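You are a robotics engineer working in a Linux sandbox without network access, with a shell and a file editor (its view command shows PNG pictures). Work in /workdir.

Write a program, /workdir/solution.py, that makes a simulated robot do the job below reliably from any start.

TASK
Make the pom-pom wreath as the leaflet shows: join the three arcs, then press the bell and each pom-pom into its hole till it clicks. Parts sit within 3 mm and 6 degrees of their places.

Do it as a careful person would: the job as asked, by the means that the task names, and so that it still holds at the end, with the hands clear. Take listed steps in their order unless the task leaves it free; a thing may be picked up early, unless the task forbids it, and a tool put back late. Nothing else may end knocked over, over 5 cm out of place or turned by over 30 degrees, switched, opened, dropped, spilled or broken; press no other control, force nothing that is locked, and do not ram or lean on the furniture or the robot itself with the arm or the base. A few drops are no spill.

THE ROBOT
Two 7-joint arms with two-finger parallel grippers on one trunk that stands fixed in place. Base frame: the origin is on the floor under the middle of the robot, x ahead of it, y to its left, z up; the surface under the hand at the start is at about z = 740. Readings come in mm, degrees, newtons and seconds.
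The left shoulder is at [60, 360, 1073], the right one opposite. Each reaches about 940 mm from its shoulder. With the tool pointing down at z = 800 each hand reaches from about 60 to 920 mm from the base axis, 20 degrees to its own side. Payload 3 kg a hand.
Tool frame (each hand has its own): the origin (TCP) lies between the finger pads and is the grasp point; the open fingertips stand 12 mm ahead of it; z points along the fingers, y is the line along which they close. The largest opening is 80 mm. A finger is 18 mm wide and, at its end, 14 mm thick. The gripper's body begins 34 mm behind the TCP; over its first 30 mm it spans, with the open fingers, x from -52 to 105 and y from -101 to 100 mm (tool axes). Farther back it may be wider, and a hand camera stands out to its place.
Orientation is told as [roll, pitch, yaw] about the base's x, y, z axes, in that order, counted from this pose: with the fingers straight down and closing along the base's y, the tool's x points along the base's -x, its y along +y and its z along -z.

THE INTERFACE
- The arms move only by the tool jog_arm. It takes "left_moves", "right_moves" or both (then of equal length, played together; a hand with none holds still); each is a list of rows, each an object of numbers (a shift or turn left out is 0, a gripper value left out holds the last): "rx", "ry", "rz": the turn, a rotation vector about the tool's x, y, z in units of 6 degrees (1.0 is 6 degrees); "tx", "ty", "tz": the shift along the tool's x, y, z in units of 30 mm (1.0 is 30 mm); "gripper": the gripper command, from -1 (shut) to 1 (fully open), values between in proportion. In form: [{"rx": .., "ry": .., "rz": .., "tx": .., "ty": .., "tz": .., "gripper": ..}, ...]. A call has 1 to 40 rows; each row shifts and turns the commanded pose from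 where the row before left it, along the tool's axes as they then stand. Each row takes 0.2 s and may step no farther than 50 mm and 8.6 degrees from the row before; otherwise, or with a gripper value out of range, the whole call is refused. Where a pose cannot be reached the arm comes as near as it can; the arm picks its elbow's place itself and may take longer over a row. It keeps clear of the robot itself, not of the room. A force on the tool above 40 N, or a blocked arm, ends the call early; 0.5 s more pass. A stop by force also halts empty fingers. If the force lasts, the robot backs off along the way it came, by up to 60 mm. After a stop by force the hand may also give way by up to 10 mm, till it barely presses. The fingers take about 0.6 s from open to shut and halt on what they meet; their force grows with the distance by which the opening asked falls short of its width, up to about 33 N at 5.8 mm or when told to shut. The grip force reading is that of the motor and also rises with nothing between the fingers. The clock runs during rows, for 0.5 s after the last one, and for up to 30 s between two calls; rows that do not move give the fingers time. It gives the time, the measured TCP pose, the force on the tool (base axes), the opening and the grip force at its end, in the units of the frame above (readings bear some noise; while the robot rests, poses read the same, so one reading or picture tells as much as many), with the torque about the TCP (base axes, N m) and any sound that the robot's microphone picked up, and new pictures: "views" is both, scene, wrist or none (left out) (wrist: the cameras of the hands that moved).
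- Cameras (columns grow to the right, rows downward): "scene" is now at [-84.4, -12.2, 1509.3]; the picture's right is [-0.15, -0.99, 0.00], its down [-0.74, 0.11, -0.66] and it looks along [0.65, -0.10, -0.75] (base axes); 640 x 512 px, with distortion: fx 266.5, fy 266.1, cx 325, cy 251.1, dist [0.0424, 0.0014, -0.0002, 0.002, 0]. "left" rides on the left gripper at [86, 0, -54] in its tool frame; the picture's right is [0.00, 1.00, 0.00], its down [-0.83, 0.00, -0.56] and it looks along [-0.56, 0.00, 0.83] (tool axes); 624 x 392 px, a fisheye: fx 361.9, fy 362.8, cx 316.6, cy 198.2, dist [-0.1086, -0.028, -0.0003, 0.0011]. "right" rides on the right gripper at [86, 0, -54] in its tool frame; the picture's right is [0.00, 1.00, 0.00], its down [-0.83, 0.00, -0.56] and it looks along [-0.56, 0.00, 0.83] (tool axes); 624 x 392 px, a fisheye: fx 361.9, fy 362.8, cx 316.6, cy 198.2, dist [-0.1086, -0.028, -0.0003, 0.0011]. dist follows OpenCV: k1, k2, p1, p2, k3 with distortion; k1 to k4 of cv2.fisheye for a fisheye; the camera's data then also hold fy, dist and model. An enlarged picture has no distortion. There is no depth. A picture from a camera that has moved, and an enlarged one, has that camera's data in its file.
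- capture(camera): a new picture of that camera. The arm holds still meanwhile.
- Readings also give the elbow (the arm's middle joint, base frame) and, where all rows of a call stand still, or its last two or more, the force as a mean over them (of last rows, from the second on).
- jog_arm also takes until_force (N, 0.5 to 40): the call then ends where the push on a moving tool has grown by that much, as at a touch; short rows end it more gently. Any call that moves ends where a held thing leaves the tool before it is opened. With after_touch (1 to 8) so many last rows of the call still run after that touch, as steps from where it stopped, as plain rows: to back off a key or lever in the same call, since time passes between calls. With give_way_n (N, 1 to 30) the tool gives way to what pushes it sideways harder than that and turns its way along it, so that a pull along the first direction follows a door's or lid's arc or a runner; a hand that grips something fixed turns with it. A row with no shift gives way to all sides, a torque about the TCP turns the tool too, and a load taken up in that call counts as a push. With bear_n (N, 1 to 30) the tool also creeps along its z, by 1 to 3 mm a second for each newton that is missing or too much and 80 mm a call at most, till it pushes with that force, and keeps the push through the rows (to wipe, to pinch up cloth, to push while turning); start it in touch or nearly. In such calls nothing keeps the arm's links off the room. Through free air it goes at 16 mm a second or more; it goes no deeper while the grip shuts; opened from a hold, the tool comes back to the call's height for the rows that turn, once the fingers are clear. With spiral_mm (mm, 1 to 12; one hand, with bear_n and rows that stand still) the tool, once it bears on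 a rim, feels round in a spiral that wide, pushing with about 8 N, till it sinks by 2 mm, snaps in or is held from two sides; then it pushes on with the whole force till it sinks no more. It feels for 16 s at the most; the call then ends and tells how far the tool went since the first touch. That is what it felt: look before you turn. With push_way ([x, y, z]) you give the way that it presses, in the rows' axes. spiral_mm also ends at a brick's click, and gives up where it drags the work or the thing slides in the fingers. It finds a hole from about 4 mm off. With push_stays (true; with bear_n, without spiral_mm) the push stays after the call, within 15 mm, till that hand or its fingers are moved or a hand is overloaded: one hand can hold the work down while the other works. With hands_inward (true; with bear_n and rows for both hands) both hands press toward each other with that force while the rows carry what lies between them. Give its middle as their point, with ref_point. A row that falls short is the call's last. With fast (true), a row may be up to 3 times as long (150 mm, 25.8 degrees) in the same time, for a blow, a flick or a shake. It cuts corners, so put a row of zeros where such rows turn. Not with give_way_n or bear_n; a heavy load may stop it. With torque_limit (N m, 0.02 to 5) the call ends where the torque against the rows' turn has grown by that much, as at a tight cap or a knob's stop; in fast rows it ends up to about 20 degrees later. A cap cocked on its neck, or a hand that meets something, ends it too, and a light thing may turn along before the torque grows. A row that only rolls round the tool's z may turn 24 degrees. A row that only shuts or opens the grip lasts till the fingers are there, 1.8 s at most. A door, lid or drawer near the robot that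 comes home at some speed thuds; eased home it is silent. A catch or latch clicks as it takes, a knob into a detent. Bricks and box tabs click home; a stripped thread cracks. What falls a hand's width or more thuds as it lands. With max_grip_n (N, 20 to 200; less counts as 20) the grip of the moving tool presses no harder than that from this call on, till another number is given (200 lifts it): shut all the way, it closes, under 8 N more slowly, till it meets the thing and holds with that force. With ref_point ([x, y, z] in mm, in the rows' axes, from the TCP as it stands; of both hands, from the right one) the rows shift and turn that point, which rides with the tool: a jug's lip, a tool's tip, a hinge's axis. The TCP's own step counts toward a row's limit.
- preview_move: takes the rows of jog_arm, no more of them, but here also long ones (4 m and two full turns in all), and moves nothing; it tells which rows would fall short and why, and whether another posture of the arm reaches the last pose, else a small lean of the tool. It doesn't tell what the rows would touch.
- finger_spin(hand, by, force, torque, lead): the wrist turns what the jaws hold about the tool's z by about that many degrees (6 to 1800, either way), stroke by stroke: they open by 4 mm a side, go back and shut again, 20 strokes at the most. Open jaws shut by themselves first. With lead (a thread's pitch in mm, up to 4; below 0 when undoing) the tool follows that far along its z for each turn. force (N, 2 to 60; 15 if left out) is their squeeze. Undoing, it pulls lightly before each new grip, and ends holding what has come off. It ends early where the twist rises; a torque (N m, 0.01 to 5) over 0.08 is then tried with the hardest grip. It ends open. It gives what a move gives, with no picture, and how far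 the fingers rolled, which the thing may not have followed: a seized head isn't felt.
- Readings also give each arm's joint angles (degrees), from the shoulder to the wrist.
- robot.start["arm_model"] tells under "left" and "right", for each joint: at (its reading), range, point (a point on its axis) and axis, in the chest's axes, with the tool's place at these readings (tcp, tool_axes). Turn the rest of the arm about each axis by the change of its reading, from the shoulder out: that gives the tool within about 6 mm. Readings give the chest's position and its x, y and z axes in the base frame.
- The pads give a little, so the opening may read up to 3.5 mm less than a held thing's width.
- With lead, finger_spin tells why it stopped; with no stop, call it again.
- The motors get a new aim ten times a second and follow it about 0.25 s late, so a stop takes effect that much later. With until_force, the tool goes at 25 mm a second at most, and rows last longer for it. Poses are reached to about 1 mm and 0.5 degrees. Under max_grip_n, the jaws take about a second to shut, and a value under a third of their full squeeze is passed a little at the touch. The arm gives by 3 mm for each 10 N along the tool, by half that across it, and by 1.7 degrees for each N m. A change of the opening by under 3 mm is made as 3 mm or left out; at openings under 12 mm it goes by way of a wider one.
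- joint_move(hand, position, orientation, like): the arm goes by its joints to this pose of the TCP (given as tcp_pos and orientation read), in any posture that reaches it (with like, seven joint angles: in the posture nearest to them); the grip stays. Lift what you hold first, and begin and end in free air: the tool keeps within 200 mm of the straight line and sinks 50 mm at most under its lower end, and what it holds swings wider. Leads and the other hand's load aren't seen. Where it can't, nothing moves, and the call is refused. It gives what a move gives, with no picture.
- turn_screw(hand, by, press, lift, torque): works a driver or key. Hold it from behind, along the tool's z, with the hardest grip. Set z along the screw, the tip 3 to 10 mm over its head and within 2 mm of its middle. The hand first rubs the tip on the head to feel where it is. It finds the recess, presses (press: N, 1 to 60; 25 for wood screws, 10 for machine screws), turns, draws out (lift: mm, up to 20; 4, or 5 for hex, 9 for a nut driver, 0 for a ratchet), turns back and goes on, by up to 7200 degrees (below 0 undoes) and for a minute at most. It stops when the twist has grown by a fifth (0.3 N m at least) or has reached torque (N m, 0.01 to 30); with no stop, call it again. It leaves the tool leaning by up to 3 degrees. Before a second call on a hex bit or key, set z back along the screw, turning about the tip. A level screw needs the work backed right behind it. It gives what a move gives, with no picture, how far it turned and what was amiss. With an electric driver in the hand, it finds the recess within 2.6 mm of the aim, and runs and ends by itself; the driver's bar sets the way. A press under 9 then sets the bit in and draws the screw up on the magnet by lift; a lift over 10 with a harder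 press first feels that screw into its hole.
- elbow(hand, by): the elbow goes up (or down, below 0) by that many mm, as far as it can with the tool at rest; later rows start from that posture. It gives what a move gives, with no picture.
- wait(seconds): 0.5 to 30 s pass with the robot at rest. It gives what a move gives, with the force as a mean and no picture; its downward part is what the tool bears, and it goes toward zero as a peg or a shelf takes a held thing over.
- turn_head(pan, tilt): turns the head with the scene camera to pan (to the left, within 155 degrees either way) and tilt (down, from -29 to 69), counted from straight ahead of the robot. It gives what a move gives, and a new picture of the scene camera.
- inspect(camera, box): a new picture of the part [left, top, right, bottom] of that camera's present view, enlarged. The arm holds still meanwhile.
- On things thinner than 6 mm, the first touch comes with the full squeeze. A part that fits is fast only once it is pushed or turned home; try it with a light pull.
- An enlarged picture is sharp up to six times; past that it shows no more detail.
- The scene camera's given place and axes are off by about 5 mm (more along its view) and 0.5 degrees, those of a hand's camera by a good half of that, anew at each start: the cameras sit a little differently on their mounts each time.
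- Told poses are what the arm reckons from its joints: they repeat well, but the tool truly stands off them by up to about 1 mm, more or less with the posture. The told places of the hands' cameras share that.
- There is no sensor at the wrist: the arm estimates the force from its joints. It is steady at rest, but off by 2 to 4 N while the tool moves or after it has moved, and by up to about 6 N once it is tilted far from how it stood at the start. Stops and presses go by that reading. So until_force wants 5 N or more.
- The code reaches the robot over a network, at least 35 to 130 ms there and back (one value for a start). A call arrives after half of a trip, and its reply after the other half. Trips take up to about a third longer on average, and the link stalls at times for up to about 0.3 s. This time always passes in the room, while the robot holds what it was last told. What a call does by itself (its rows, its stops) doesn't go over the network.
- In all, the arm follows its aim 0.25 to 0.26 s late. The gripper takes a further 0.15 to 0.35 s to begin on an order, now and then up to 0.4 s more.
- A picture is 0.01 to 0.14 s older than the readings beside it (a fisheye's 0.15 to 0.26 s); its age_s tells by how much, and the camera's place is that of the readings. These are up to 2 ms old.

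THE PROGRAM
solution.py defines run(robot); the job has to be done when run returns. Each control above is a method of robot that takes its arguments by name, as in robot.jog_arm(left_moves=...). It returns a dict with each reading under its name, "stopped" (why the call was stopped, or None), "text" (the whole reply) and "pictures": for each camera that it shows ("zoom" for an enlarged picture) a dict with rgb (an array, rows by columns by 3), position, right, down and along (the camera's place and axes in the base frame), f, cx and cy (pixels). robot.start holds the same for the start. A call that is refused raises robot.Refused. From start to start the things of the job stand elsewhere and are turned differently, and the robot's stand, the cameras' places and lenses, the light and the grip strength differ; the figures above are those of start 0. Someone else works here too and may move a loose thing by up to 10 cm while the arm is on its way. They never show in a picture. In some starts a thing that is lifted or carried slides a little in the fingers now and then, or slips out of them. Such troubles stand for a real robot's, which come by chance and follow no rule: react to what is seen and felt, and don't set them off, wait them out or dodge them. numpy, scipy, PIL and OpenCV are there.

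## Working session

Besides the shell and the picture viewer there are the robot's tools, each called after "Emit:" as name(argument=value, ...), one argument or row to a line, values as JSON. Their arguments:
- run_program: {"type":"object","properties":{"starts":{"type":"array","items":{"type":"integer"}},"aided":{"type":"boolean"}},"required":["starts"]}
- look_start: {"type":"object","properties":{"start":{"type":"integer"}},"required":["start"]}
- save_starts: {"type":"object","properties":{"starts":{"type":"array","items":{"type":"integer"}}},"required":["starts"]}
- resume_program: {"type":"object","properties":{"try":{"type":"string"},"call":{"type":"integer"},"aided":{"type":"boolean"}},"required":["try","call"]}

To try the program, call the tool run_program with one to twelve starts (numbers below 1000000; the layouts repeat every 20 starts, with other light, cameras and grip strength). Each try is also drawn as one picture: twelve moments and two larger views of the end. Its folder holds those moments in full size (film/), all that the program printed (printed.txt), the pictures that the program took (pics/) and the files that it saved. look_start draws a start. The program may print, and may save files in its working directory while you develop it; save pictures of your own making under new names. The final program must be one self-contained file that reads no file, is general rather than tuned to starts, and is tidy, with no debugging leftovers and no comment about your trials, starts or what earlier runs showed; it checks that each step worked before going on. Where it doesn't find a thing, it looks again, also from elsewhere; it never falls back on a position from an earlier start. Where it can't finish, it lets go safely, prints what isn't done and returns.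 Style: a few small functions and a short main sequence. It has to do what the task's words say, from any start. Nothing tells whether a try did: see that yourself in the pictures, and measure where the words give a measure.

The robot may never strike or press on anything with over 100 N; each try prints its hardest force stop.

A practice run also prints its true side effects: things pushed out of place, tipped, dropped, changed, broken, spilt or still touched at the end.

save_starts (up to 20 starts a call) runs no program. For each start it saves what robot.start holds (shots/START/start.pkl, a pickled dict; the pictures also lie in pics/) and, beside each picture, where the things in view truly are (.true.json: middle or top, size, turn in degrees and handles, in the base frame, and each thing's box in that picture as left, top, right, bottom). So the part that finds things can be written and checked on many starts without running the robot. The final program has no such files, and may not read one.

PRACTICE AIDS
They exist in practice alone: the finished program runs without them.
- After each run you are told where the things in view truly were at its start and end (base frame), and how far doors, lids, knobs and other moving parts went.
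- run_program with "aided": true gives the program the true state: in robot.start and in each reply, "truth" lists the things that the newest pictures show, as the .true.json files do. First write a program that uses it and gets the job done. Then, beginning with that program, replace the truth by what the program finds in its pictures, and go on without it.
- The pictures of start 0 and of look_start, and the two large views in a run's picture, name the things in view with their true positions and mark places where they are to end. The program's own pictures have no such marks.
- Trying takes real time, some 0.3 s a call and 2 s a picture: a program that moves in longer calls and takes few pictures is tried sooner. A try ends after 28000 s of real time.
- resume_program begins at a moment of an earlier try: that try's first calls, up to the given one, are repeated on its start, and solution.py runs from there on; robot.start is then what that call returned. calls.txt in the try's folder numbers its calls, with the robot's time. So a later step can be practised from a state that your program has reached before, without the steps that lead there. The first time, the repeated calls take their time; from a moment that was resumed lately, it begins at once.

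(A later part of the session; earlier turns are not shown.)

```bash
cd /workdir && cat s5_plan.py; cat devlog.py; cat exp_balldrop.py; cat t48.py; cat dev.py
```

```text
# ---------------------------------------------------------------- planning

MARGINS = (-np.inf, -10, 2, 4, 6, 8, 11)
RING_ROOM = 150.0  # kept free of loose things round the ring's middle


def lattice(step, *spans):
    ticks = [np.linspace(low, high, int(np.ceil((high - low) / step)) + 1) for low, high in spans]
    return np.stack(np.meshgrid(*ticks), -1).reshape(-1, 3)


# Points of the hand in its tool frame: the body, its rear, the camera and the wrist.
BODY = np.vstack([lattice(10, (-20, 20), (-101, 101), (-34, -34)), lattice(32, (-32, 32), (-101, 101), (-108, -50)),
                  lattice(12, (-52, -30), (-16, 16), (-45, -45)), lattice(12, (75, 111), (-13, 13), (-48, -48)),
                  lattice(40, (-52, 111), (-16, 16), (-82, -82)), 90 * heading(np.arange(0, 360, 20)) - 110 * UP])


@cache
def hand_points(opening):
    """The hand, with all the space that its fingers sweep as they shut."""
    half = opening / 2
    return np.vstack([BODY, lattice(5, (-9, 9), (-half - 14, half + 14), (12, 12)),
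                      lattice(10, (-10, 10), (-half - 19, half + 19), (-12, -12)),
                      lattice(10, (-10, 10), (-half - 26, half + 26), (-22, -22))])


class Room:
    """Tells how near the hand comes to the things on the table."""

    def __init__(self, scene, without=()):
        def roof(heights, margin):
            raised = np.where(heights > TABLE, heights, 0).astype(np.float32)
            return cv2.dilate(raised, disc(margin / CELL)) + 0.7 * margin

        heights = scene.heights(without)
        least = replace(scene, fixed=cv2.erode(scene.fixed, disc(-MARGINS[1] / CELL))).heights(without)
        self.failed_grips = scene.failed_grips
        self.roofs = np.array([roof(least, 0)] + [roof(heights, margin) for margin in MARGINS[2:]])

    def is_futile(self, pose):
        """Whether a grip much like this one has just failed twice."""
        return sum(level_distance(pose.at, other.at) < 15 and pose.angle_to(other) < 40
                   for other in self.failed_grips) >= 2

    def margin(self, poses, points):
        """Below zero, the hand fits only if the foreign things are that much smaller than guessed."""
        points = np.vstack([pose.to_base(points) for pose in poses])
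        if points[:, 2].min() < TABLE + 1.5:
            return MARGINS[0]
        return MARGINS[(height_at(self.roofs, points) < points[:, 2]).all(1).sum()]


def strain(hand, pose):
    """How awkward a pose is for an arm; infinite where it is out of reach."""
    reach, wrist_room = (level_distance(pose.backed(distance).at, shoulder(hand)) for distance in (200, 330))
    _, yaw, easiest = lean_and_yaw(hand, pose)
    if min(reach, wrist_room) < 330 or reach > 775 or abs(yaw - easiest) > 160 or pose.at[1] * SIDE[hand] < -200:
        return np.inf
    return ((reach - 520) / 170) ** 2 + ((yaw - easiest) / 110) ** 2


@dataclass
class Plan:
    """Poses that one hand is to take, with its fingers at that opening."""
    cost: float
    poses: list
    opening: float
    least_margin: float = 2
    hand: str = None


def choose(room, plans, hands=HANDS):
    """The best of the plans that a hand has room to follow, or None."""
    rated = [replace(plan, hand=hand, cost=plan.cost + sum(strain(hand, pose) for pose in plan.poses))
             for plan in plans for hand in hands]
    best = Plan(np.inf, [], 0)
    for plan in sorted(rated, key=lambda plan: plan.cost):
        if plan.cost - MARGINS[-1] >= best.cost:
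            break
        poses = [pose.backed(distance) for pose in plan.poses for distance in (0, 15, 40, 80)]
        margin = room.margin(poses, hand_points(plan.opening))
        if margin >= plan.least_margin and plan.cost - margin < best.cost and not room.is_futile(plan.poses[0]):
            best = replace(plan, cost=plan.cost - margin)
    return best if best.poses else None


def peg_pinches(ball):
    """The fingers stand across the peg, just clear of its collar, with the camera at the peg's end."""
    rise = elevation(ball.peg)
    if ball.peg_is_sure and -13 < rise < 40:
        axes = tool_axes(bearing(ball.peg) + 180, rise if rise > 13 else 0)
        pose = Pose(ball.at + axes[:, 0] * (ball.radius + PEG + 1.5), axes).backed(2)
        yield from (Plan(cost, [pose], opening) for cost, opening in ((0, 24), (2, 16)))


def ball_grips(ball):
    """Grips across the ball, best those that leave it easy to lay level; at need, from the peg's tip to its back."""
    peg = ball.peg if ball.peg_is_sure else np.zeros(3)
    for yaw, pitch, roll, back in product(range(0, 360, 10), (0, 12, -12, 25, -25), (0, 15, -15), (1, 7)):
        axes = tool_axes(yaw, pitch, roll)
        forward, across, down = peg @ axes
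        cost = (abs(pitch) + 2 * abs(roll)) / 10 + back / 6
        if abs(across) < 0.72:
            levelling = np.degrees(np.arctan2(down, abs(forward))) * np.sign(forward)
            cost += 5 * abs(across) + max(-levelling - 15, levelling - 40, 0) / 5
            for extra, play in ((0, 11), (3, 6)):
                yield Plan(cost + extra, [Pose(ball.at, axes).backed(back)], 2 * ball.radius + play, MARGINS[1])
        elif abs(across) > 0.92:
            pose = Pose((ball.tip + ball.at - ball.radius * np.sign(across) * axes[:, 1]) / 2, axes).backed(back)
            yield Plan(cost + 10 + 60 * (1 - abs(across)), [pose], 2 * ball.radius + PEG + 10, MARGINS[1])


def ball_releases(held, spots):
    """Ways to put a ball, given in the tool frame, down with its peg level and open to a pinch, or else tipped."""
    for (rank, spot), yaw, pitch in product(enumerate(spots), range(0, 360, 30), range(-20, 41, 5)):
        axes = tool_axes(yaw, pitch)
        pose = Pose(at_height(spot, TABLE + held.radius + 0.5) - axes @ held.at, axes)
        laid = held.moved_by(pose)
        slant = abs(elevation(laid.peg)) if held.peg_is_sure else max(-elevation(laid.peg) - 71, 0)
        pinches = islice(peg_pinches(replace(laid, peg=heading(bearing(laid.peg)))), 1)
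        yield Plan(rank + slant / 2 + abs(pitch) / 20, [pose] + [pinch.poses[0] for pinch in pinches],
                   2 * held.radius + 14)


def close_views(ball):
    """The sides from which a ball has been seen from near by."""
    return [unit(origin - point) for origin, point, weight in ball.sightings if weight > 2]


def ball_views(ball):
    """Poses to look at a ball from; best those from a side that it has not been seen from."""
    for yaw, pitch in product(range(0, 360, 30), (-10, 10, 25)):
        pose = Pose(ball.at, tool_axes(yaw, pitch)).backed(90)
        side = unit(pose.to_base(CAMERA_AT) - ball.at)
        yield Plan(12 * max([side @ other for other in close_views(ball)], default=0) + pitch / 15, [pose], 50)


def arc_grips(arc, goals, senses=(1, -1), pitches=(0, 12, -12, 24, -24), least_margin=2):
    """Grips across an arc, each with the pose that puts it at one of the goals; a leaning hand reaches farther."""
    places = [along for along in range(-42, 43, 7) if not arc.has_loop or abs(along - LOOP_ANGLE) > 14]
    for along, sense, pitch, goal in product(places, senses, pitches, goals):
        above = 2 + abs(pitch) / 10 + 2 * arc.is_perched()
        on_arc = Pose(at_height(HOLE_CIRCLE * heading(along), above), tool_axes(along + 90 * sense, pitch))
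        grip, release = arc.frame @ on_arc, goal.frame @ on_arc
        for cost, opening, shift in ((0, 62, 0), (2.5, 52, 0), (3, 62, -6), (3, 62, 6)):
            poses = [grip.shifted(shift * grip.axes[:, 1]), release]
            yield Plan(cost + abs(along) / 7 + abs(pitch) / 2, poses, opening, least_margin)


def free_spots(scene, without, hand, near, room_wanted):
    """A few places on the bare table, off the ring's site, that are handy for that hand; best first."""
    points = table_plane(TABLE)
    free = depth_in((scene.heights(without) <= TABLE) & (level_distance(points, scene.site.centre) > RING_ROOM))
    reach = level_distance(points, shoulder(hand))
    cost = ((reach - 500) / 90) ** 2 + level_distance(points, near) / 150 + np.maximum(room_wanted - free, 0) / 3
    cost[(points[..., 1] * SIDE[hand] < -100) | (abs(points[..., 1]) > 520) | (free < room_wanted / 2)] = np.inf
    spots = []
    while len(spots) < 4 and np.isfinite(cost.min()):
        spots.append(points[np.unravel_index(cost.argmin(), MAP_SHAPE)])
        cost[level_distance(points, spots[-1]) < 50] = np.inf
    if not spots:
        raise Setback("there is no free place on the table")
    return spots


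def gap_to(arc, points):
    """About how far the nearest of the points lies outside an arc."""
    angles = np.clip(wrapped(bearing(points - arc.centre) - arc.angle), -55, 60)
    return level_distance(points, arc.point(angles)).min() - (OUTER - INNER) / 2


def choose_site(scene, hanger):
    """Where to build the ring: in easy reach of both hands, and with little to clear away."""
    clearance = depth_in((scene.fixed <= TABLE) & ~footprint(scene.blocks))

    def cost(site):
        reach = max(level_distance(site.centre, shoulder(hand)) for hand in HANDS)
        balls = sum(level_distance(ball.at, site.centre) < RING_ROOM + 20 for ball in scene.balls)
        plain = [arc.outline() for arc in scene.arcs if arc is not hanger]
        arcs = sum(gap_to(site, outline) < 30 for outline in plain)
        arcs += all(gap_to(Arc(site.centre, site.angle + 120), outline) < 30 for outline in plain)
        crowding = max(RING_ROOM + 10 - height_at(clearance, site.centre), 0)
        return (max(reach - 540, 0) / 50) ** 2 + balls + 4 * arcs + crowding / 3 + abs(wrapped(site.angle - 30)) / 200

    sites = [Arc(np.array([x, y, ARC_TOP]), angle, has_loop=True)
             for x, y, angle in product(range(410, 620, 20), range(-100, 101, 20), range(30, 360, 60))]
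    stay = replace(hanger)
    return min(sites + [stay] * bool(hanger.centre[0] > 400), key=lambda site: cost(site) - 3 * (site is stay))


def route(room, hand, start, goal, points):
    """Up, across at the lowest height that leaves room, and down."""
    for z in (860, 900, 950, 1000, 1050):
        rise, fall = (Pose(at_height(pose.at, max(z, pose.at[2])), pose.axes) for pose in (start, goal))
        if room.margin(poses_between(hand, rise, fall, 25), points) == MARGINS[-1]:
            break
    return [pose for pose in (rise, fall) if pose.at[2] > (start if pose is rise else goal).at[2] + 1] + [goal]


def insertions(held, ring, k):
    """Poses that seat a held ball in a hole, with the fingers shutting about along the ring's radius."""
    hole = ring.hole(k)
    for side, twist in product((90, -90), (0, 12, -12)):
        axes = tool_axes(bearing(hole - ring.centre) + side + twist)
        peg = axes @ held.peg
        axes = turn(unit(np.cross(UP, peg) + 1e-9) * np.degrees(np.arccos(-peg[2]))) @ axes
        yield Plan(abs(twist) / 6, [Pose(hole - UP * SEAT_DEPTH - axes @ held.tip, axes)], 2 * held.radius + 10)


# ================= DEV ONLY =================
import pickle, time, traceback, os, zlib
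np.set_printoptions(precision=1, suppress=True, linewidth=200)
LOG = open('log.txt', 'w'); TILES = []; G = {}
def L(*a):
    print('%6.1f c%d' % (G['rig'].state['time_s'], G.get('calls', 0)), *a, file=LOG, flush=True)
def tile(view, b, text, half=42, step=0.6):
    P, ax = facing(view, b.at, half, step); rgb, seen = view.sample(P); im = np.ascontiguousarray(np.clip(rgb*np.where(seen,1,.75)[...,None], 0, 255).astype(np.uint8)); n = len(im)//2; D = np.linalg.norm(b.at-view.at)
    for a in range(0,360,20): cv2.ellipse(im, (n*16, n*16), (int(b.radius/step*16),)*2,0,a,a+6, (0, 0, 255), 1, cv2.LINE_AA, 4)
    m = b.peg*(b.radius+12)@ax.T; m = m[:2]*D/(D+m[2])/step
    cv2.circle(im, (int(round(n+m[1])), int(round(n+m[0]))), 1, (0, 160, 0) if b.peg_is_sure else (255, 0, 255), -1)
    cv2.putText(im, text, (2, 11), 0, .38, (255, 255, 0), 1); cv2.putText(im, '%.0f' % G['rig'].state['time_s'], (2, 136), 0, .38, (255, 255, 0), 1)
    TILES.append(im)
def save_tiles():
    if TILES:
        T = TILES+[TILES[0]*0]*(-len(TILES) % 10)
        cv2.imwrite('tiles.png', np.vstack([np.hstack(T[i:i+10]) for i in range(0, len(T), 10)])[..., ::-1])
def wrap(name, after=None, before=None):
    f = globals()[name]
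    def g(*a, **k):
        if before: before(*a, **k)
        G['in'] = G.get('in', []) + [name]
        try: r = f(*a, **k)
        finally: G['in'] = G['in'][:-1]
        if after: after(r, *a, **k)
        return r
    globals()[name] = g
def eul(p): return Rotation.from_matrix(p.axes@tool_axes(0).T).as_euler('xyz', degrees=True)
def el(b): return np.degrees(np.arcsin(b.peg[2]))
def dump(tag, *things):
    pickle.dump(plain(things), open('d_%s_%04d_c%d.pkl' % (tag, G['rig'].state['time_s'], G.get('calls', 0)), 'wb'))
def plain(x):
    if isinstance(x, View): return ('View', dict(x.picture), plain(x.camera), x.clear)
    if isinstance(x, (Ball, Arc, Pose, Scene, Camera)): return (type(x).__name__, {k: plain(v) for k, v in vars(x).items()})
    if isinstance(x, (list, tuple)): return [plain(v) for v in x]
    if isinstance(x, dict): return {k: plain(v) for k, v in x.items()}
    return x
def b_obs(ball, view, scene, reach=30):
    G['was'] = ball.at.copy(), ball.peg.copy()
    if reach > 20: G['pre'] = plain((ball, view, scene.wood_heights().astype(np.uint16)))
def a_obs(r, ball, view, scene, reach=30):
    if reach > 20:
        L('  observe', ball.kind, r, ball.at, 'moved', ball.at-G['was'][0], 'peg %.0f el %.0f' % (bearing(ball.peg), el(ball)), 'turned %.0f' % np.degrees(np.arccos(np.clip(ball.peg@G['was'][1], -1, 1))), ball.peg_is_sure, '%.0f' % np.max(ball.evidence))
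        tile(view, ball, 'obs el%.0f z%.0f' % (el(ball), ball.at[2]) if r else 'NOT SEEN')
        tr = [x for x in G['rig'].state.get('truth', []) if ball.kind in x['name'] and np.linalg.norm(x['centre']-ball.at) < 20]
        if tr: L('     truth', tr[0]['centre'], 'el', tr[0]['tilt']-90, 'err', ball.at+6*ball.peg-tr[0]['centre'])
        if tr or not r or not ball.peg_is_sure: open('d_obs_%04d.pkz' % G['rig'].state['time_s'], 'wb').write(zlib.compress(pickle.dumps(G['pre']+[tr]), 1))
wrap('observe', a_obs, b_obs)
def a_sight(r, view, ball):
    if G['in'][-1:] == ['hand_over']:
        L('  taker sees', None if r is None else (r-ball.at)); tile(view, ball if r is None else replace(ball, at=r), 'take' if r is not None else 'take NONE'); dump('take', view, ball)
wrap('sight_held_ball', a_sight)
def a_tip(r, view, ball):
    h = [h for h in HANDS if G['rig'].cameras[h] is view.camera][0]; inv = G['rig'].pose(h).inverse(); dump('tip', view, ball, G['rig'].pose(h))
    if r is None: L('  tip NONE'); tile(view, ball, 'tip NONE'); return
    tr = [x for x in G['rig'].state.get('truth', []) if ball.kind in x['name'] and np.linalg.norm(x['centre']-ball.at) < 20]
    if tr: L('  TRUE', ball.kind, h, 'tilt', tr[0]['tilt'], 'yaw', tr[0]['yaw'], 'toolx %.0f' % bearing(G['rig'].pose(h).axes[:, 0]), 'c', inv.to_base(np.array(tr[0]['centre']))-inv.to_base(ball.at+6*ball.peg), 'off', inv.to_base(r)-inv.to_base(ball.tip))
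    L('  tip', h, inv.to_base(r), 'off', inv.to_base(r)-inv.to_base(ball.tip)); tile(view, replace(ball, at=ball.at+r-ball.tip), 'tip')
wrap('find_tip', a_tip)
wrap('with_tip_at', lambda r, held, tip: L('  lean', np.degrees(np.arcsin(r.peg[:2])), 'at', r.at))
def a_hole(r, rig, scene, hand, pose, k):
    if 'TILT' in G: L('  RESIDUAL', G.pop('TILT'))
_look = Rig.look
def look(self, *hands):
    r = _look(self, *hands)
    if G.get('in', [])[-1:] == ['find_hole']:
        tr = [x['tilt'] for x in self.state.get('truth', []) if ('pom-pom' in x['name'] or 'bell' in x['name']) and np.linalg.norm(x['centre']-self.pose(hands[0]).at) < 20]
        if tr: L('  RESIDUAL', tr)
    return r
Rig.look = look
def a_fit(r, view, frame, count, *a, **k):
    f, shown = r; hs = ARC_FRAME_HOLES[:4*count]; m = hs[shown].mean(0) if len(shown) else hs.mean(0)
    if G['in'][-1:] == ['gap_error']: return
    L('  fit', ''.join(G['in'][-1:]), count, shown, 'moved', f.to_base(m)-frame.to_base(m), Rotation.from_matrix(f.axes@frame.axes.T).as_rotvec(degrees=True))
    if 'find_hole' not in G['in']: dump('fit', view, frame, count)
wrap('fit_frame', a_fit)
wrap('grasp', lambda r, rig, scene, plan, thing, *width: L('  grasped', plan.hand, r.at, eul(r), 'err', r.at-plan.poses[0].at, 'w', rig.opening(plan.hand), 'cost %.0f' % plan.cost))
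def a_survey(r, rig, scene, sway):
    L('survey', [(np.round(a.centre[:2]).tolist(), round(float(a.angle)), a.count, a.has_loop) for a in scene.all_arcs()], ' '.join('%s%d,%d%s' % (b.kind[0], *b.at[:2], '' if b.peg_is_sure else '?') for b in scene.balls))
    dump('scene', scene, [rig.cameras[h] for h in HANDS])
wrap('survey', a_survey)
wrap('gap_error', lambda r, *a: L('  GAP %.2f' % r))
wrap('choose_site', lambda r, *a: L('site', r.centre, r.angle))
for n in ('lay_hanger', 'join_arc', 'hand_over', 'stand_clear', 'carry_arc', 'find_hole', 'look_at_ring', 'look_at_arc'):
    wrap(n, before=(lambda *a, n=n, **k: L(n)) if n in ('lay_hanger', 'join_arc', 'stand_clear', 'carry_arc') else None)
wrap('join_arc', before=lambda rig, scene: dump('state', scene, [rig.cameras[h] for h in HANDS]))
def b_lower(rig, hand, pose): G['seat'] = pose
wrap('lower_arc', before=b_lower)
wrap('fit_ball', before=lambda rig, scene, kind, k: (L('fit_ball', kind, k), dump('state', scene, [rig.cameras[h] for h in HANDS]), save_tiles()))
wrap('lay_ball_aside', before=lambda rig, scene, b: L(' aside', b.kind, b.at, 'el %.0f' % el(b), b.peg_is_sure))
def b_press(rig, hand, pose): G['seat'] = pose; G['hand'] = hand
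wrap('press', lambda r, rig, hand, pose: (L('  press', 'snap' in rig.sounds, 'short %.1f' % r, 'yaw %.0f' % eul(pose)[2]), G.__setitem__('miss', G.get('miss', 0)+('snap' not in rig.sounds))), b_press)
_jog = Rig.jog
def jog(self, rows, **o):
    G['calls'] = G.get('calls', 0)+1
    r = _jog(self, rows, **o); s = self.state
    extra = ['touch' if 'changed by as much' in l else l[:150] for l in s['text'].split('\n') if not l.startswith(('left_', 'right_', 'chest', 'head', 'time_s')) and 'joints allow' not in l and l.strip() and 'picture' not in l and 'stops so far' not in l]
    h = list(rows)[0]; where = G['in'][-1] if G.get('in') else ''
    if (extra or s['stopped'] or where == 'lower_arc' or where == 'press') and not (extra == ['touch'] and where == 'lay_ball_aside'):
        L('   jog', where, h, (self.pose(h).at-G['seat'].at) if where in ('press', 'lower_arc') else self.pose(h).at, Rotation.from_matrix(self.pose(h).axes@G['seat'].axes.T).as_rotvec(degrees=True) if where in ('press', 'lower_arc') else '', 'F', s[h+'_ft_force'], 'w', s[h+'_grip_width'], extra or s['stopped'] or '')
    J = G.setdefault('joints', []); J.append([s['time_s']]+list(s['left_joint angles'])+list(s['right_joint angles'])+list(s['left_elbow'])+list(s['right_elbow']))
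    return r
Rig.jog = jog
_unwind = Rig.unwind
def unwind(self, hand):
    G['calls'] = G.get('calls', 0)+1; was = self.state[hand+'_joint angles'][:3]; _unwind(self, hand)
    if abs(was[2]) > 60 or self.strayed(hand) > 15 or self.state['stopped']: L('  unwind', hand, was, self.state[hand+'_joint angles'][:3], self.state['stopped'] or '')
Rig.unwind = unwind
_init = Rig.__init__
def init(self, robot): _init(self, robot); G['rig'] = self
Rig.__init__ = init
_sb = Setback.__init__
def sbinit(self, *a):
    _sb(self, *a); L('SETBACK', *a, G.get('in')); G['nsb'] = G.get('nsb', 0)+1
    if G['nsb'] > int(DEV_MAX_SETBACKS): raise SystemError('too many setbacks: %s' % a)
Setback.__init__ = sbinit
def unplain(x):
    if isinstance(x, tuple):
        o = object.__new__(globals()[x[0]]); vars(o).update({k: unplain(v) for k, v in x[1].items()}); return o
    if isinstance(x, list): return [unplain(v) for v in x]
    if isinstance(x, dict): return {k: unplain(v) for k, v in x.items()}
    return x
if 'RESUME' in globals():
    import base64, zlib
    _scene, _cams = unplain(pickle.loads(zlib.decompress(base64.b64decode(RESUME))))
    if _scene.ring: _scene.site = _scene.ring
    for k, v in vars(Scene()).items(): vars(_scene).setdefault(k, v)
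    _Scene, _survey, _stand = Scene, survey, stand_clear
    def init2(self, robot): init(self, robot); self.cameras = dict(zip(HANDS, _cams)); G['calls'] = RESUME_CALL
    Rig.__init__ = init2
    def survey(rig, scene, sway):
        if scene.fixed is None:
            vars(scene).update(vars(_scene))
            if 'EXPERIMENT' in globals(): EXPERIMENT(rig, scene); raise SystemError('too many setbacks: experiment over')
        else: _survey(rig, scene, sway)
_run = run
def run(robot):
    try: _run(robot)
    except Exception:
        e = traceback.format_exc(); L(e.splitlines()[-1] if 'too many setb' in e else e); print(e.splitlines()[-1][:150])
    finally:
        save_tiles(); np.save('joints.npy', np.array(G.get('joints', []))); print('time', G['rig'].state['time_s'], 'misses', G.get('miss', 0))
def maybe_drop(rig, hand, mode):
    if 'rng' not in G:
        G['rng'] = np.random.default_rng(int(abs(rig.robot.start['right_tcp_pos'][0] * 10 + rig.robot.start['left_tcp_pos'][1] * 1000)))
        G['drops'] = {n: G['rng'].choice(['meet', 'meet', 'centre', 'hole', 'low', 'way', 'way2']) for n in (1, 3, 5, 7, 8, 9, 10, 11)}
    n = len(G['scene'].filled)
    if G['drops'].get(n) != mode: return
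    del G['drops'][n]
    at = rig.pose(hand).at; rig.grip(hand, 60); rig.jog({hand: [{}] * 4})
    rig.try_move({hand: [rig.aim[hand].backed(35)]}); rig.grip(hand, 0)
    L('DROP', mode, at); G['dropped'] = at
    raise Setback('dropped ' + mode)
_fb0, _tr0, _ft0, _ins0, _ff0 = fit_ball, travel, find_tip, insert, fit_frame
def fit_ball(rig, scene, kind, k):
    G['scene'] = scene; return _fb0(rig, scene, kind, k)
def travel(rig, scene, hand, goal, opening=None):
    where = G['in'][-1:]
    if where == ['hand_over'] and G.get('drops', {}).get(len(scene.filled)) == 'way':
        p = rig.aim[hand]; _tr0(rig, scene, hand, Pose(at_height(p.at + G['rng'].uniform(0.2, 0.8) * (goal.at - p.at), 900), p.axes)); maybe_drop(rig, hand, 'way')
    if where == ['fit_ball'] and rig.load[hand] is not None and rig.opening(hand) > 25: maybe_drop(rig, hand, 'way2')
    _tr0(rig, scene, hand, goal, opening)
    if where == ['hand_over']: maybe_drop(rig, hand, 'meet')
    if where == ['fit_ball'] and rig.load[hand] is not None and rig.opening(hand) > 25: maybe_drop(rig, hand, 'centre')
_fh0 = find_hole
def find_hole(rig, scene, hand, pose, k):
    _fh0(rig, scene, hand, pose, k); maybe_drop(rig, hand, 'hole')
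    if G['drops'].get(len(scene.filled)) == 'low':
        rig.move({hand: [pose.shifted(12 * UP)]}, step=10); maybe_drop(rig, hand, 'low')
_sv0 = survey
def survey(rig, scene, sway):
    _sv0(rig, scene, sway)
    T = [x for x in rig.state.get('truth', []) if 'big' in x['name'] or 'wreath bell' in x['name']]
    L('  unmatched truth', [(x['name'][4:9], x['centre'], x['tilt']) for x in T if min([99] + [level_distance(b.at, np.array(x['centre'])) for b in scene.balls + scene.seated()]) > 14],
      'loose', len(scene.balls), 'of', 12 - len(scene.filled), 'new', [(b.kind, b.at, b.peg_is_sure) for b in scene.balls if min([99] + [level_distance(b.at, o) for o in G.get('last', [])]) > 25 and 'dropped' in G])
    G['last'] = [b.at.copy() for b in scene.balls]
from dev import *
P=camlib.survey('046_start116',0,14+48)
cams=pickle.load(open('v/cams116.pkl','rb'))
mk=lambda ps:[View(p,cams[p['cam']],finger_corners(toolpose(p),2)) for p in ps]
for first in (0,14,26,38,50):
    V=mk(P[first:first+12]); t=time.process_time()
    H=locate_holes(V); t=time.process_time()-t
    print('%.1fs'%t,len(H),np.sort(H[:,2]).round().astype(int))
    for a in spot_perched(V): print('  ',a.centre,a.angle,a.holes()[:,2],np.degrees(np.arccos(a.tilt[2,2])))
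sc=Scene(); map_table(V,sc); print([(a.centre,a.angle,a.has_loop) for a in sc.arcs], len(sc.balls), len(sc.blocks))
arc=sc.arcs[0]
spot = free_spots(sc, [], "left" if arc.point(0)[1] > 0 else "right", arc.point(0), 115)[0]
goals=[Arc(at_height(spot, ARC_TOP) - 70 * heading(a), a) for a in range(0, 360, 45)]
t=time.process_time(); p=choose(Room(sc,[arc]),arc_grips(arc,goals)); print(p, time.process_time()-t)
show(draw_scene(sc),'a',1.5)
# offline helpers
import glob, json, time, pickle, sys
import camlib
from camlib import truth
for _f in sorted(glob.glob('s[1-7]_*.py')): exec(compile(open(_f).read(),_f,'exec'))
def show(im,name='a',s=1):
    im=np.asarray(im)
    if im.dtype==bool: im=im*255
    im=np.clip(im,0,255).astype(np.uint8)
    if s!=1: im=cv2.resize(im,None,fx=s,fy=s,interpolation=cv2.INTER_AREA)
    cv2.imwrite(f'v/{name}.png',im[...,::-1] if im.ndim==3 else im)
MOUNT=np.array([[0,1,0],[-0.8275,0,-0.5615],[-0.5615,0,0.8275]])
def toolpose(p):
    A=np.array([p['right'],p['down'],p['along']]); R=A.T@MOUNT
    return Pose(p['position']-R@np.array([86,0,-54.]),R)
def finger_corners(pose,width):
    out=[]
    for s in (1,-1):
        for (y0,y1),(z0,z1) in (((0,15),(-6,13)),((0,28),(-36,-2))):
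            out.append(pose.to_base(np.array([[x,s*(width/2+y),z] for x in (-13,13) for y in (y0-3,y1+3) for z in (z0,z1+3)])))
    return out
def load_survey(run,n=12):
    cams={h:Camera() for h in HANDS}
    return [View(p,cams[p['cam']],finger_corners(toolpose(p),2)) for p in camlib.survey(run)[:n]],cams
def true_balls(s):
    out=[]
    for t in truth(s):
        k=[k for k in RADIUS if k in t['name']]
        if k and ('pom' in t['name'] or 'bell' in t['name']):
            tl=np.radians(t['tilt']); d=heading(t['yaw'])*np.sin(tl)-UP*np.cos(tl)
            out.append(Ball(k[0],np.array(t['centre'])-6*d,d))
    return out
def true_arcs(s):
    out=[]
    for t in truth(s):
        if 'arc' in t['name']:
            h='hanger' in t['name']; a=t['yaw']+90
            out.append(Arc(at_height(np.array(t['centre'])-(79.25 if h else 69.75)*heading(a),ARC_TOP),a,1,h))
    return out
def true_blocks(s):
    return [(np.array(t['centre']),t['yaw']) for t in truth(s) if 'block' in t['name']]
COL={'bell':(220,180,0),'red':(220,0,0),'green':(0,130,0),'white':(255,255,255)}
def px(p,k=0.5): return np.rint(np.stack([(600-p[...,1])*k,(1000-p[...,0])*k],-1)).astype(np.int32)
def plot(s,k=0.5):
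    im=np.full((int(800*k),int(1200*k),3),150,np.uint8)
    for c,yaw in true_blocks(s):
        cv2.fillPoly(im,[px(c+np.array([60*a*heading(yaw)+92.5*b*heading(yaw+90) for a,b in((1,1),(1,-1),(-1,-1),(-1,1))]),k)],(160,120,60))
    for a in true_arcs(s):
        cv2.fillPoly(im,[px(a.outline(),k)],(230,190,130))
        if a.has_loop: cv2.fillPoly(im,[px(a.loop(),k)],(220,0,0))
    for b in true_balls(s):
        cv2.circle(im,tuple(px(b.at,k).tolist()),int(b.radius*k),COL[b.kind],-1); cv2.line(im,tuple(px(b.at,k).tolist()),tuple(px(b.at+32*b.peg,k).tolist()),(0,0,0),2)
    cv2.putText(im,str(s),(5,20),0,.7,(0,0,0),2)
    return im
def calibrated(s):
    V,cams=load_survey(f'010_start{s}')
    for h,(a,b,c) in pickle.load(open(f'v/cal{s}.pkl','rb')).items(): cams[h].shift,cams[h].twist,cams[h].grey=a,b,c
    return V
def draw_scene(sc):
    H=sc.heights(); im=np.dstack([np.clip(60+(H-TABLE)*3,0,255),np.clip(60+(H-TABLE)*1.5,0,255),np.clip(60+(H-TABLE)*.7,0,255)]).astype(np.uint8)
    c=lambda p:tuple(np.rint(to_cells(p)[::-1]).astype(int).tolist())
    for b in sc.balls:
        cv2.circle(im,c(b.at),6,COL[b.kind],-1)
        if b.peg is not None: cv2.line(im,c(b.at),c(b.at+32*b.peg),(0,255,255) if b.peg_is_sure else (0,0,255),1)
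    for a in sc.all_arcs():
        if a.has_loop: cv2.fillPoly(im,[np.rint(to_cells(a.loop())[:,::-1]).astype(np.int32)],(255,0,255))
    return im[::-1,::-1]
def ball_tile(view,b,half=40,step=0.6):
    P,ax=facing(view,b.at,half,step); rgb,_=view.sample(P); im=np.ascontiguousarray(np.clip(rgb,0,255).astype(np.uint8)); n=len(im)//2; D=np.linalg.norm(b.at-view.at)
    cv2.circle(im,(n*16,n*16),int(b.radius/step*16),(0,0,255),1,cv2.LINE_AA,4)
    if b.peg is not None:
        m=b.peg*(b.radius+12)@ax.T; m=m[:2]*D/(D+m[2])/step
        cv2.circle(im,(int(n+m[1]),int(n+m[0])),3,(0,255,0) if b.peg_is_sure else (255,0,255),-1)
        cv2.putText(im,'%d z%.0f %d'%(np.degrees(np.arcsin(b.peg[2])),b.at[2],np.max(b.evidence)),(2,12),0,.42,(255,255,0),1)
    return im
def unplain(x):
    if isinstance(x,tuple) and x[0]=='View':
        v=View(x[1],unplain(x[2])); v.clear=x[3]; return v
    if isinstance(x,tuple):
        o=object.__new__(globals()[x[0]]); vars(o).update({k:unplain(v) for k,v in x[1].items()}); return o
    if isinstance(x,list): return [unplain(v) for v in x]
    if isinstance(x,dict): return {k:unplain(v) for k,v in x.items()}
    return x
def undump(run,name): return unplain(pickle.load(open(glob.glob(f'runs/{run}*/d_{name}*.pkl')[0],'rb')))
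def fit_pic(view,frame,count,**k):
    im=np.ascontiguousarray(view.picture['rgb']*np.where(view.clear,1,.7)[...,None]).astype(np.uint8); H=ARC_FRAME_HOLES[:4*count]
    f,shown=fit_frame(view,frame,count,**k)
    for p in view.project(frame.to_base(H)): cv2.circle(im,tuple(np.rint(p).astype(int).tolist()),2,(0,0,255),-1)
    for i,p in enumerate(view.project(f.to_base(H))): cv2.circle(im,tuple(np.rint(p).astype(int).tolist()),12,(0,255,0) if i in shown else (255,0,0),1)
    return im
np.set_printoptions(precision=2, suppress=True, linewidth=200)
def survey_of(run,first=0):
    sc,cams=undump(run,'scene'); cams=dict(zip(HANDS,cams))
    V=[View(p,cams[p['cam']],finger_corners(toolpose(p),2)) for p in camlib.survey(run)[first:first+12]]
    return V,sc
def layers_pic(V):
    high,_=fuse(V,BLOCK_TOP,3.0); low,seen=fuse(V,746,0.5)
    a=np.dstack([128+200*low[0],128+200*low[1],128+100*low[2]]); b=np.dstack([255*is_wood(*low[:2]),255*is_wood(*high[:2]),255*(low[1]>0.35)])
    return np.vstack([a[::-1,::-1],b[::-1,::-1]])
```

```bash
cd /workdir && for s in 73 75 69; do echo == $s; grep -n -E "DROP|SETBACK|survey|unmatched|fit_ball" runs/048_start$s/log.txt | tail -32 | cut -c1-230; done; sed -n 1,60p camlib.py
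```

```text
== 73
301:1376.8 c666   unmatched truth [('white', [562.0, -67.0, 778.0], 0)] loose 3 of 4 new [('white', array([562. , 117.4, 759.6]), True)]
302:1376.8 c666 survey [([478.0, -46.0], 209, 3, True)] w562,117 w838,291 w789,-265?
303:1376.8 c666 fit_ball white 5
317:1452.8 c697 SETBACK the hole is not where it should be ['fit_ball', 'find_hole']
320:1493.6 c716   unmatched truth [('white', [562.0, -67.0, 778.0], 0)] loose 3 of 4 new [('white', array([ 590. , -198.7,  760.4]), True)]
321:1493.6 c716 survey [([478.0, -46.0], 209, 3, True)] w589,-198 w838,291 w790,-264?
322:1493.6 c716 fit_ball white 5
336:1565.3 c745 SETBACK the hole is not where it should be ['fit_ball', 'find_hole']
339:1605.7 c765   unmatched truth [('white', [562.0, -67.0, 778.0], 0)] loose 3 of 4 new []
340:1605.7 c765 survey [([478.0, -46.0], 210, 3, True)] w591,-199 w838,291 w789,-265?
341:1605.7 c765 fit_ball white 5
356:1678.2 c795 SETBACK the hole is not where it should be ['fit_ball', 'find_hole']
359:1716.2 c814   unmatched truth [('white', [562.0, -67.0, 778.0], 0)] loose 3 of 4 new []
360:1716.2 c814 survey [([478.0, -46.0], 210, 3, True)] w592,-202 w838,291 w789,-264?
361:1716.2 c814 fit_ball white 5
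375:1783.1 c842 SETBACK the hole is not where it should be ['fit_ball', 'find_hole']
378:1824.0 c862   unmatched truth [('white', [562.0, -67.0, 778.0], 0)] loose 3 of 4 new [('white', array([560.9, 114.4, 760. ]), True)]
379:1824.0 c862 survey [([478.0, -46.0], 209, 3, True)] w560,114 w838,291 w790,-265?
380:1824.0 c862 fit_ball white 5
394:1893.2 c891 SETBACK the hole is not where it should be ['fit_ball', 'find_hole']
397:1934.5 c911   unmatched truth [('white', [562.0, -67.0, 778.0], 0)] loose 3 of 4 new []
398:1934.5 c911 survey [([478.0, -46.0], 209, 3, True)] w563,116 w838,291 w789,-265?
399:1934.5 c911 fit_ball white 5
407:1980.2 c927 SETBACK the arm was stopped: stopped in row 5 (right hand): the held thing left the tool; the commanded pose is now the measured one ['fit_ball', 'grasp']
409:2016.3 c943   unmatched truth [('white', [562.0, -67.0, 778.0], 0)] loose 3 of 4 new [('white', array([ 542.8, -249.2,  761.3]), True)]
410:2016.3 c943 survey [([478.0, -46.0], 209, 3, True)] w542,-249 w838,291 w790,-264?
411:2016.3 c943 fit_ball white 5
426:2087.2 c972 SETBACK the hole is not where it should be ['fit_ball', 'find_hole']
429:2126.8 c992   unmatched truth [('white', [562.0, -67.0, 778.0], 0)] loose 3 of 4 new [('white', array([565.9, 117.8, 760.1]), True)]
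430:2126.8 c992 survey [([478.0, -46.0], 210, 3, True)] w565,117 w838,291 w789,-264?
431:2126.8 c992 fit_ball white 5
445:2200.8 c1023 SETBACK the hole is not where it should be ['fit_ball', 'find_hole']
== 75
354:1461.0 c743   unmatched truth [('white', [390.0, 16.0, 777.0], 15)] loose 2 of 3 new [('white', array([482.3, 107.2, 761. ]), True)]
355:1461.0 c743 survey [([420.0, -64.0], 270, 3, True)] w482,107 w279,106
356:1461.0 c743 fit_ball white 7
371:1535.2 c774 SETBACK the hole is not where it should be ['fit_ball', 'find_hole']
374:1575.4 c794   unmatched truth [('white', [390.0, 16.0, 777.0], 15)] loose 2 of 3 new []
375:1575.4 c794 survey [([418.0, -64.0], 271, 3, True)] w482,103 w278,107
376:1575.4 c794 fit_ball white 7
391:1647.5 c826 SETBACK the hole is not where it should be ['fit_ball', 'find_hole']
394:1689.2 c846   unmatched truth [('white', [390.0, 16.0, 777.0], 15)] loose 2 of 3 new []
395:1689.2 c846 survey [([420.0, -64.0], 271, 3, True)] w476,108 w279,106
396:1689.2 c846 fit_ball white 7
407:1736.9 c865 SETBACK the hole is not where it should be ['fit_ball', 'find_hole']
410:1774.5 c884   unmatched truth [('white', [390.0, 16.0, 777.0], 15)] loose 2 of 3 new [('white', array([ 576.4, -190. ,  760. ]), True)]
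411:1774.5 c884 survey [([418.0, -64.0], 271, 3, True)] w576,-190 w279,107
412:1774.5 c884 fit_ball white 7
427:1844.8 c913 SETBACK the hole is not where it should be ['fit_ball', 'find_hole']
430:1882.8 c932   unmatched truth [('white', [284.0, 104.0, 765.0], 145), ('white', [390.0, 16.0, 777.0], 15)] loose 1 of 3 new []
431:1882.8 c932 survey [([418.0, -64.0], 271, 3, True)] w580,-179
432:1882.8 c932 fit_ball white 7
447:1955.6 c961 SETBACK the hole is not where it should be ['fit_ball', 'find_hole']
450:1996.8 c981   unmatched truth [('white', [390.0, 16.0, 777.0], 15)] loose 2 of 3 new [('white', array([482.7, 103.7, 760.7]), True), ('white', array([279.6, 106.4, 759.8]), True)]
451:1996.8 c981 survey [([420.0, -64.0], 270, 3, True)] w482,103 w279,106
452:1996.8 c981 fit_ball white 7
467:2068.8 c1013 SETBACK the hole is not where it should be ['fit_ball', 'find_hole']
470:2110.6 c1033   unmatched truth [('white', [390.0, 16.0, 777.0], 15)] loose 2 of 3 new []
471:2110.6 c1033 survey [([418.0, -64.0], 271, 3, True)] w481,103 w279,107
472:2110.6 c1033 fit_ball white 7
487:2183.7 c1065 SETBACK the hole is not where it should be ['fit_ball', 'find_hole']
490:2223.9 c1085   unmatched truth [('white', [390.0, 16.0, 777.0], 15)] loose 2 of 3 new []
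491:2223.9 c1085 survey [([420.0, -64.0], 271, 3, True)] w481,104 w279,106
492:2223.9 c1085 fit_ball white 7
508:2295.4 c1116 SETBACK the hole is not where it should be ['fit_ball', 'find_hole']
== 69
233:1014.2 c513 SETBACK dropped low ['fit_ball', 'find_hole']
235:1044.6 c528   unmatched truth [] loose 5 of 5 new [('white', array([535.1,  76.1, 758.6]), True)]
236:1044.6 c528 survey [([412.0, -22.0], 330, 3, True)] w535,76 w589,-450 w612,161 w728,-318 w542,463
237:1044.6 c528 fit_ball white 3
257:1127.0 c565 fit_ball white 5
262:1164.3 c585 DROP centre [323.3 -45.2 857.7]
263:1164.3 c585 SETBACK dropped centre ['fit_ball']
266:1198.2 c601   unmatched truth [] loose 3 of 4 new []
267:1198.2 c601 survey [([412.0, -20.0], 330, 3, True)] w587,-450 w612,160 w728,-318
268:1198.2 c601 fit_ball white 5
289:1282.1 c639 fit_ball white 7
298:1316.2 c660 DROP way [523.9  44.9 900.4]
299:1316.2 c660 SETBACK dropped way ['fit_ball', 'hand_over']
302:1353.3 c676   unmatched truth [] loose 2 of 3 new [('white', array([557.4,  42.2, 760.1]), True)]
303:1353.3 c676 survey [([412.0, -20.0], 329, 3, True)] w557,42 w728,-317
304:1353.3 c676 fit_ball white 7
323:1429.8 c712 fit_ball white 9
337:1491.3 c746 DROP low [348.3 -84.1 788.2]
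338:1491.3 c746 SETBACK dropped low ['fit_ball', 'find_hole']
340:1526.7 c762   unmatched truth [('white', [258.0, -149.0, 757.0], 63)] loose 2 of 2 new [('white', array([406. , -51.6, 759.9]), True), ('white', array([327.5,   0.3, 774.8]), False)]
341:1526.7 c762 survey [([412.0, -20.0], 329, 3, True)] w406,-51 w327,0?
342:1526.7 c762 fit_ball white 9
363:1611.5 c798 fit_ball white 11
381:1633.7 c806 SETBACK the peg of a white pom-pom cannot be reached ['fit_ball']
383:1669.9 c821   unmatched truth [] loose 1 of 1 new [('white', array([ 263.4, -143.4,  760. ]), True)]
384:1669.9 c821 survey [([412.0, -20.0], 330, 3, True)] w263,-143
385:1669.9 c821 fit_ball white 11
396:1741.4 c853 DROP centre [498.9   3.6 856.8]
397:1741.4 c853 SETBACK dropped centre ['fit_ball']
399:1775.6 c868   unmatched truth [] loose 1 of 1 new [('white', array([766.6, -32.1, 759.8]), True)]
400:1775.6 c868 survey [([412.0, -20.0], 329, 3, True)] w766,-32
401:1775.6 c868 fit_ball white 11
import numpy as np, cv2, json, glob
def load(f):
    c=json.load(open(f[:-4]+'.json')); c={k:(np.array(v,float) if isinstance(v,list) else v) for k,v in c.items()}
    c['rgb']=cv2.imread(f)[:,:,::-1].copy(); return c
def pic(run,i):
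    return load(sorted(glob.glob(f'runs/{run:03d}_*/pics/{i:03d}_*.png'))[0])
def axes(c): return np.array([c['right'],c['down'],c['along']])
def project(c,P):
    P=np.asarray(P,float); q=(P-c['position'])@axes(c).T
    x,y,z=q[...,0],q[...,1],q[...,2]; m=c.get('model'); k=c.get('dist')
    if m=='fisheye':
        r=np.hypot(x,y)+1e-9; t=np.arctan2(r,z); td=t*(1+k[0]*t**2+k[1]*t**4+k[2]*t**6+k[3]*t**8); a,b=x/r*td,y/r*td
    else:
        a,b=x/z,y/z
        if m=='radial':
            r2=a*a+b*b; s=1+k[0]*r2+k[1]*r2**2+k[4]*r2**3
            a,b=a*s+2*k[2]*a*b+k[3]*(r2+2*a*a),b*s+k[2]*(r2+2*b*b)+2*k[3]*a*b
    return np.stack([c['f']*a+c['cx'],c.get('fy',c['f'])*b+c['cy']],-1)
def rays(c,uv):
    uv=np.asarray(uv,float); sh=uv.shape[:-1]; K=np.array([[c['f'],0,c['cx']],[0,c.get('fy',c['f']),c['cy']],[0,0,1]]); u=uv.reshape(-1,1,2)
    m=c.get('model')
    n=cv2.fisheye.undistortPoints(u,K,np.array(c['dist'])) if m=='fisheye' else cv2.undistortPoints(u,K,np.array(c['dist']) if m else None)
    d=np.c_[n.reshape(-1,2),np.ones(len(n))]@axes(c); d/=np.linalg.norm(d,axis=1,keepdims=True)
    return d.reshape(*sh,3)
def onplane(c,uv,z):
    d=rays(c,uv); return c['position']+d*((z-c['position'][2])/d[...,2])[...,None]
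def ortho(c,ctr,z,half,res):
    n=int(2*half/res); g=(np.arange(n)-(n-1)/2)*res
    X,Y=np.meshgrid(ctr[0]+g,ctr[1]-g); uv=project(c,np.stack([X,Y,X*0+z],-1)).astype(np.float32)
    return cv2.remap(c['rgb'],uv[...,0],uv[...,1],cv2.INTER_LINEAR)
def survey(run,first=0,n=9999):
    d=glob.glob(f'runs/{run}*')[0]
    F=[f for f in sorted(glob.glob(d+'/pics/*.png')) if ('_left' in f or '_right' in f) and '/000_' not in f]
    return [dict(load(f),cam=f.split('_')[-1][:-4]) for f in F[first:first+n]]
def truth(s):
    seen={}
    for k in (s%20,):
        for c in ['scene','right','left']:
            for t in json.load(open(f'shots/{k}/pics/000_{c}.true.json'))['things']: seen[(t['name'],tuple(t['centre']))]=t
    return list(seen.values())
```

```bash
cd /workdir && ls runs/048_start73/pics | wc -l; ls runs/048_start73/pics | tail -50 | tr '\n' ' '; ls runs/048_start73 | grep scene | tail -5; cat t47.py | head -20
```

```text
610
923_left.json 923_left.png 923_right.json 923_right.png 925_left.json 925_left.png 925_right.json 925_right.png 928_right.json 928_right.png 939_right.json 939_right.png 946_left.json 946_left.png 954_left.json 954_left.png 956_left.json 956_left.png 965_left.json 965_left.png 965_right.json 965_right.png 967_left.json 967_left.png 967_right.json 967_right.png 969_left.json 969_left.png 969_right.json 969_right.png 971_left.json 971_left.png 971_right.json 971_right.png 973_left.json 973_left.png 973_right.json 973_right.png 975_left.json 975_left.png 975_right.json 975_right.png 978_right.json 978_right.png 989_right.json 989_right.png 998_left.json 998_left.png 998_right.json 998_right.png d_scene_1716_c814.pkl
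d_scene_1824_c862.pkl
d_scene_1934_c911.pkl
d_scene_2016_c943.pkl
d_scene_2126_c992.pkl
from dev import *
P=camlib.survey('046_start116',0,14+36)
cams={h:Camera() for h in HANDS}
mk=lambda ps:[View(p,cams[p['cam']],finger_corners(toolpose(p),2)) for p in ps]
V=mk(P[:12]); learn_greys(V); calibrate(V)
pickle.dump(cams,open('v/cams116.pkl','wb'))
V=mk(P[14:26])
pl=table_plane(756,1.0)[330:640,560:980]
tot=0;w=0
for v in V:
    rgb,seen=v.sample(pl); ww=seen*(1/np.linalg.norm(pl-v.at,axis=-1)*300)**6; tot=tot+rgb*ww[...,None]; w=w+ww
im=(tot/w[...,None])
high,_=fuse(V,BLOCK_TOP,3.0); low,seen=fuse(V,746,0.5)
wood=cv2.resize(np.dstack([255*is_wood(*low[:2]),255*is_wood(*high[:2]),255*(low[1]>0.35)]).astype(np.uint8)[165:320,280:490],None,fx=2,fy=2,interpolation=0)
show(np.hstack([im[::-1,::-1],wood[::-1,::-1]]),'a',1.5)
sc=Scene(); map_table(V,sc); print([(a.centre,a.angle,a.has_loop) for a in sc.arcs], [(b.kind,b.at) for b in sc.balls])
```

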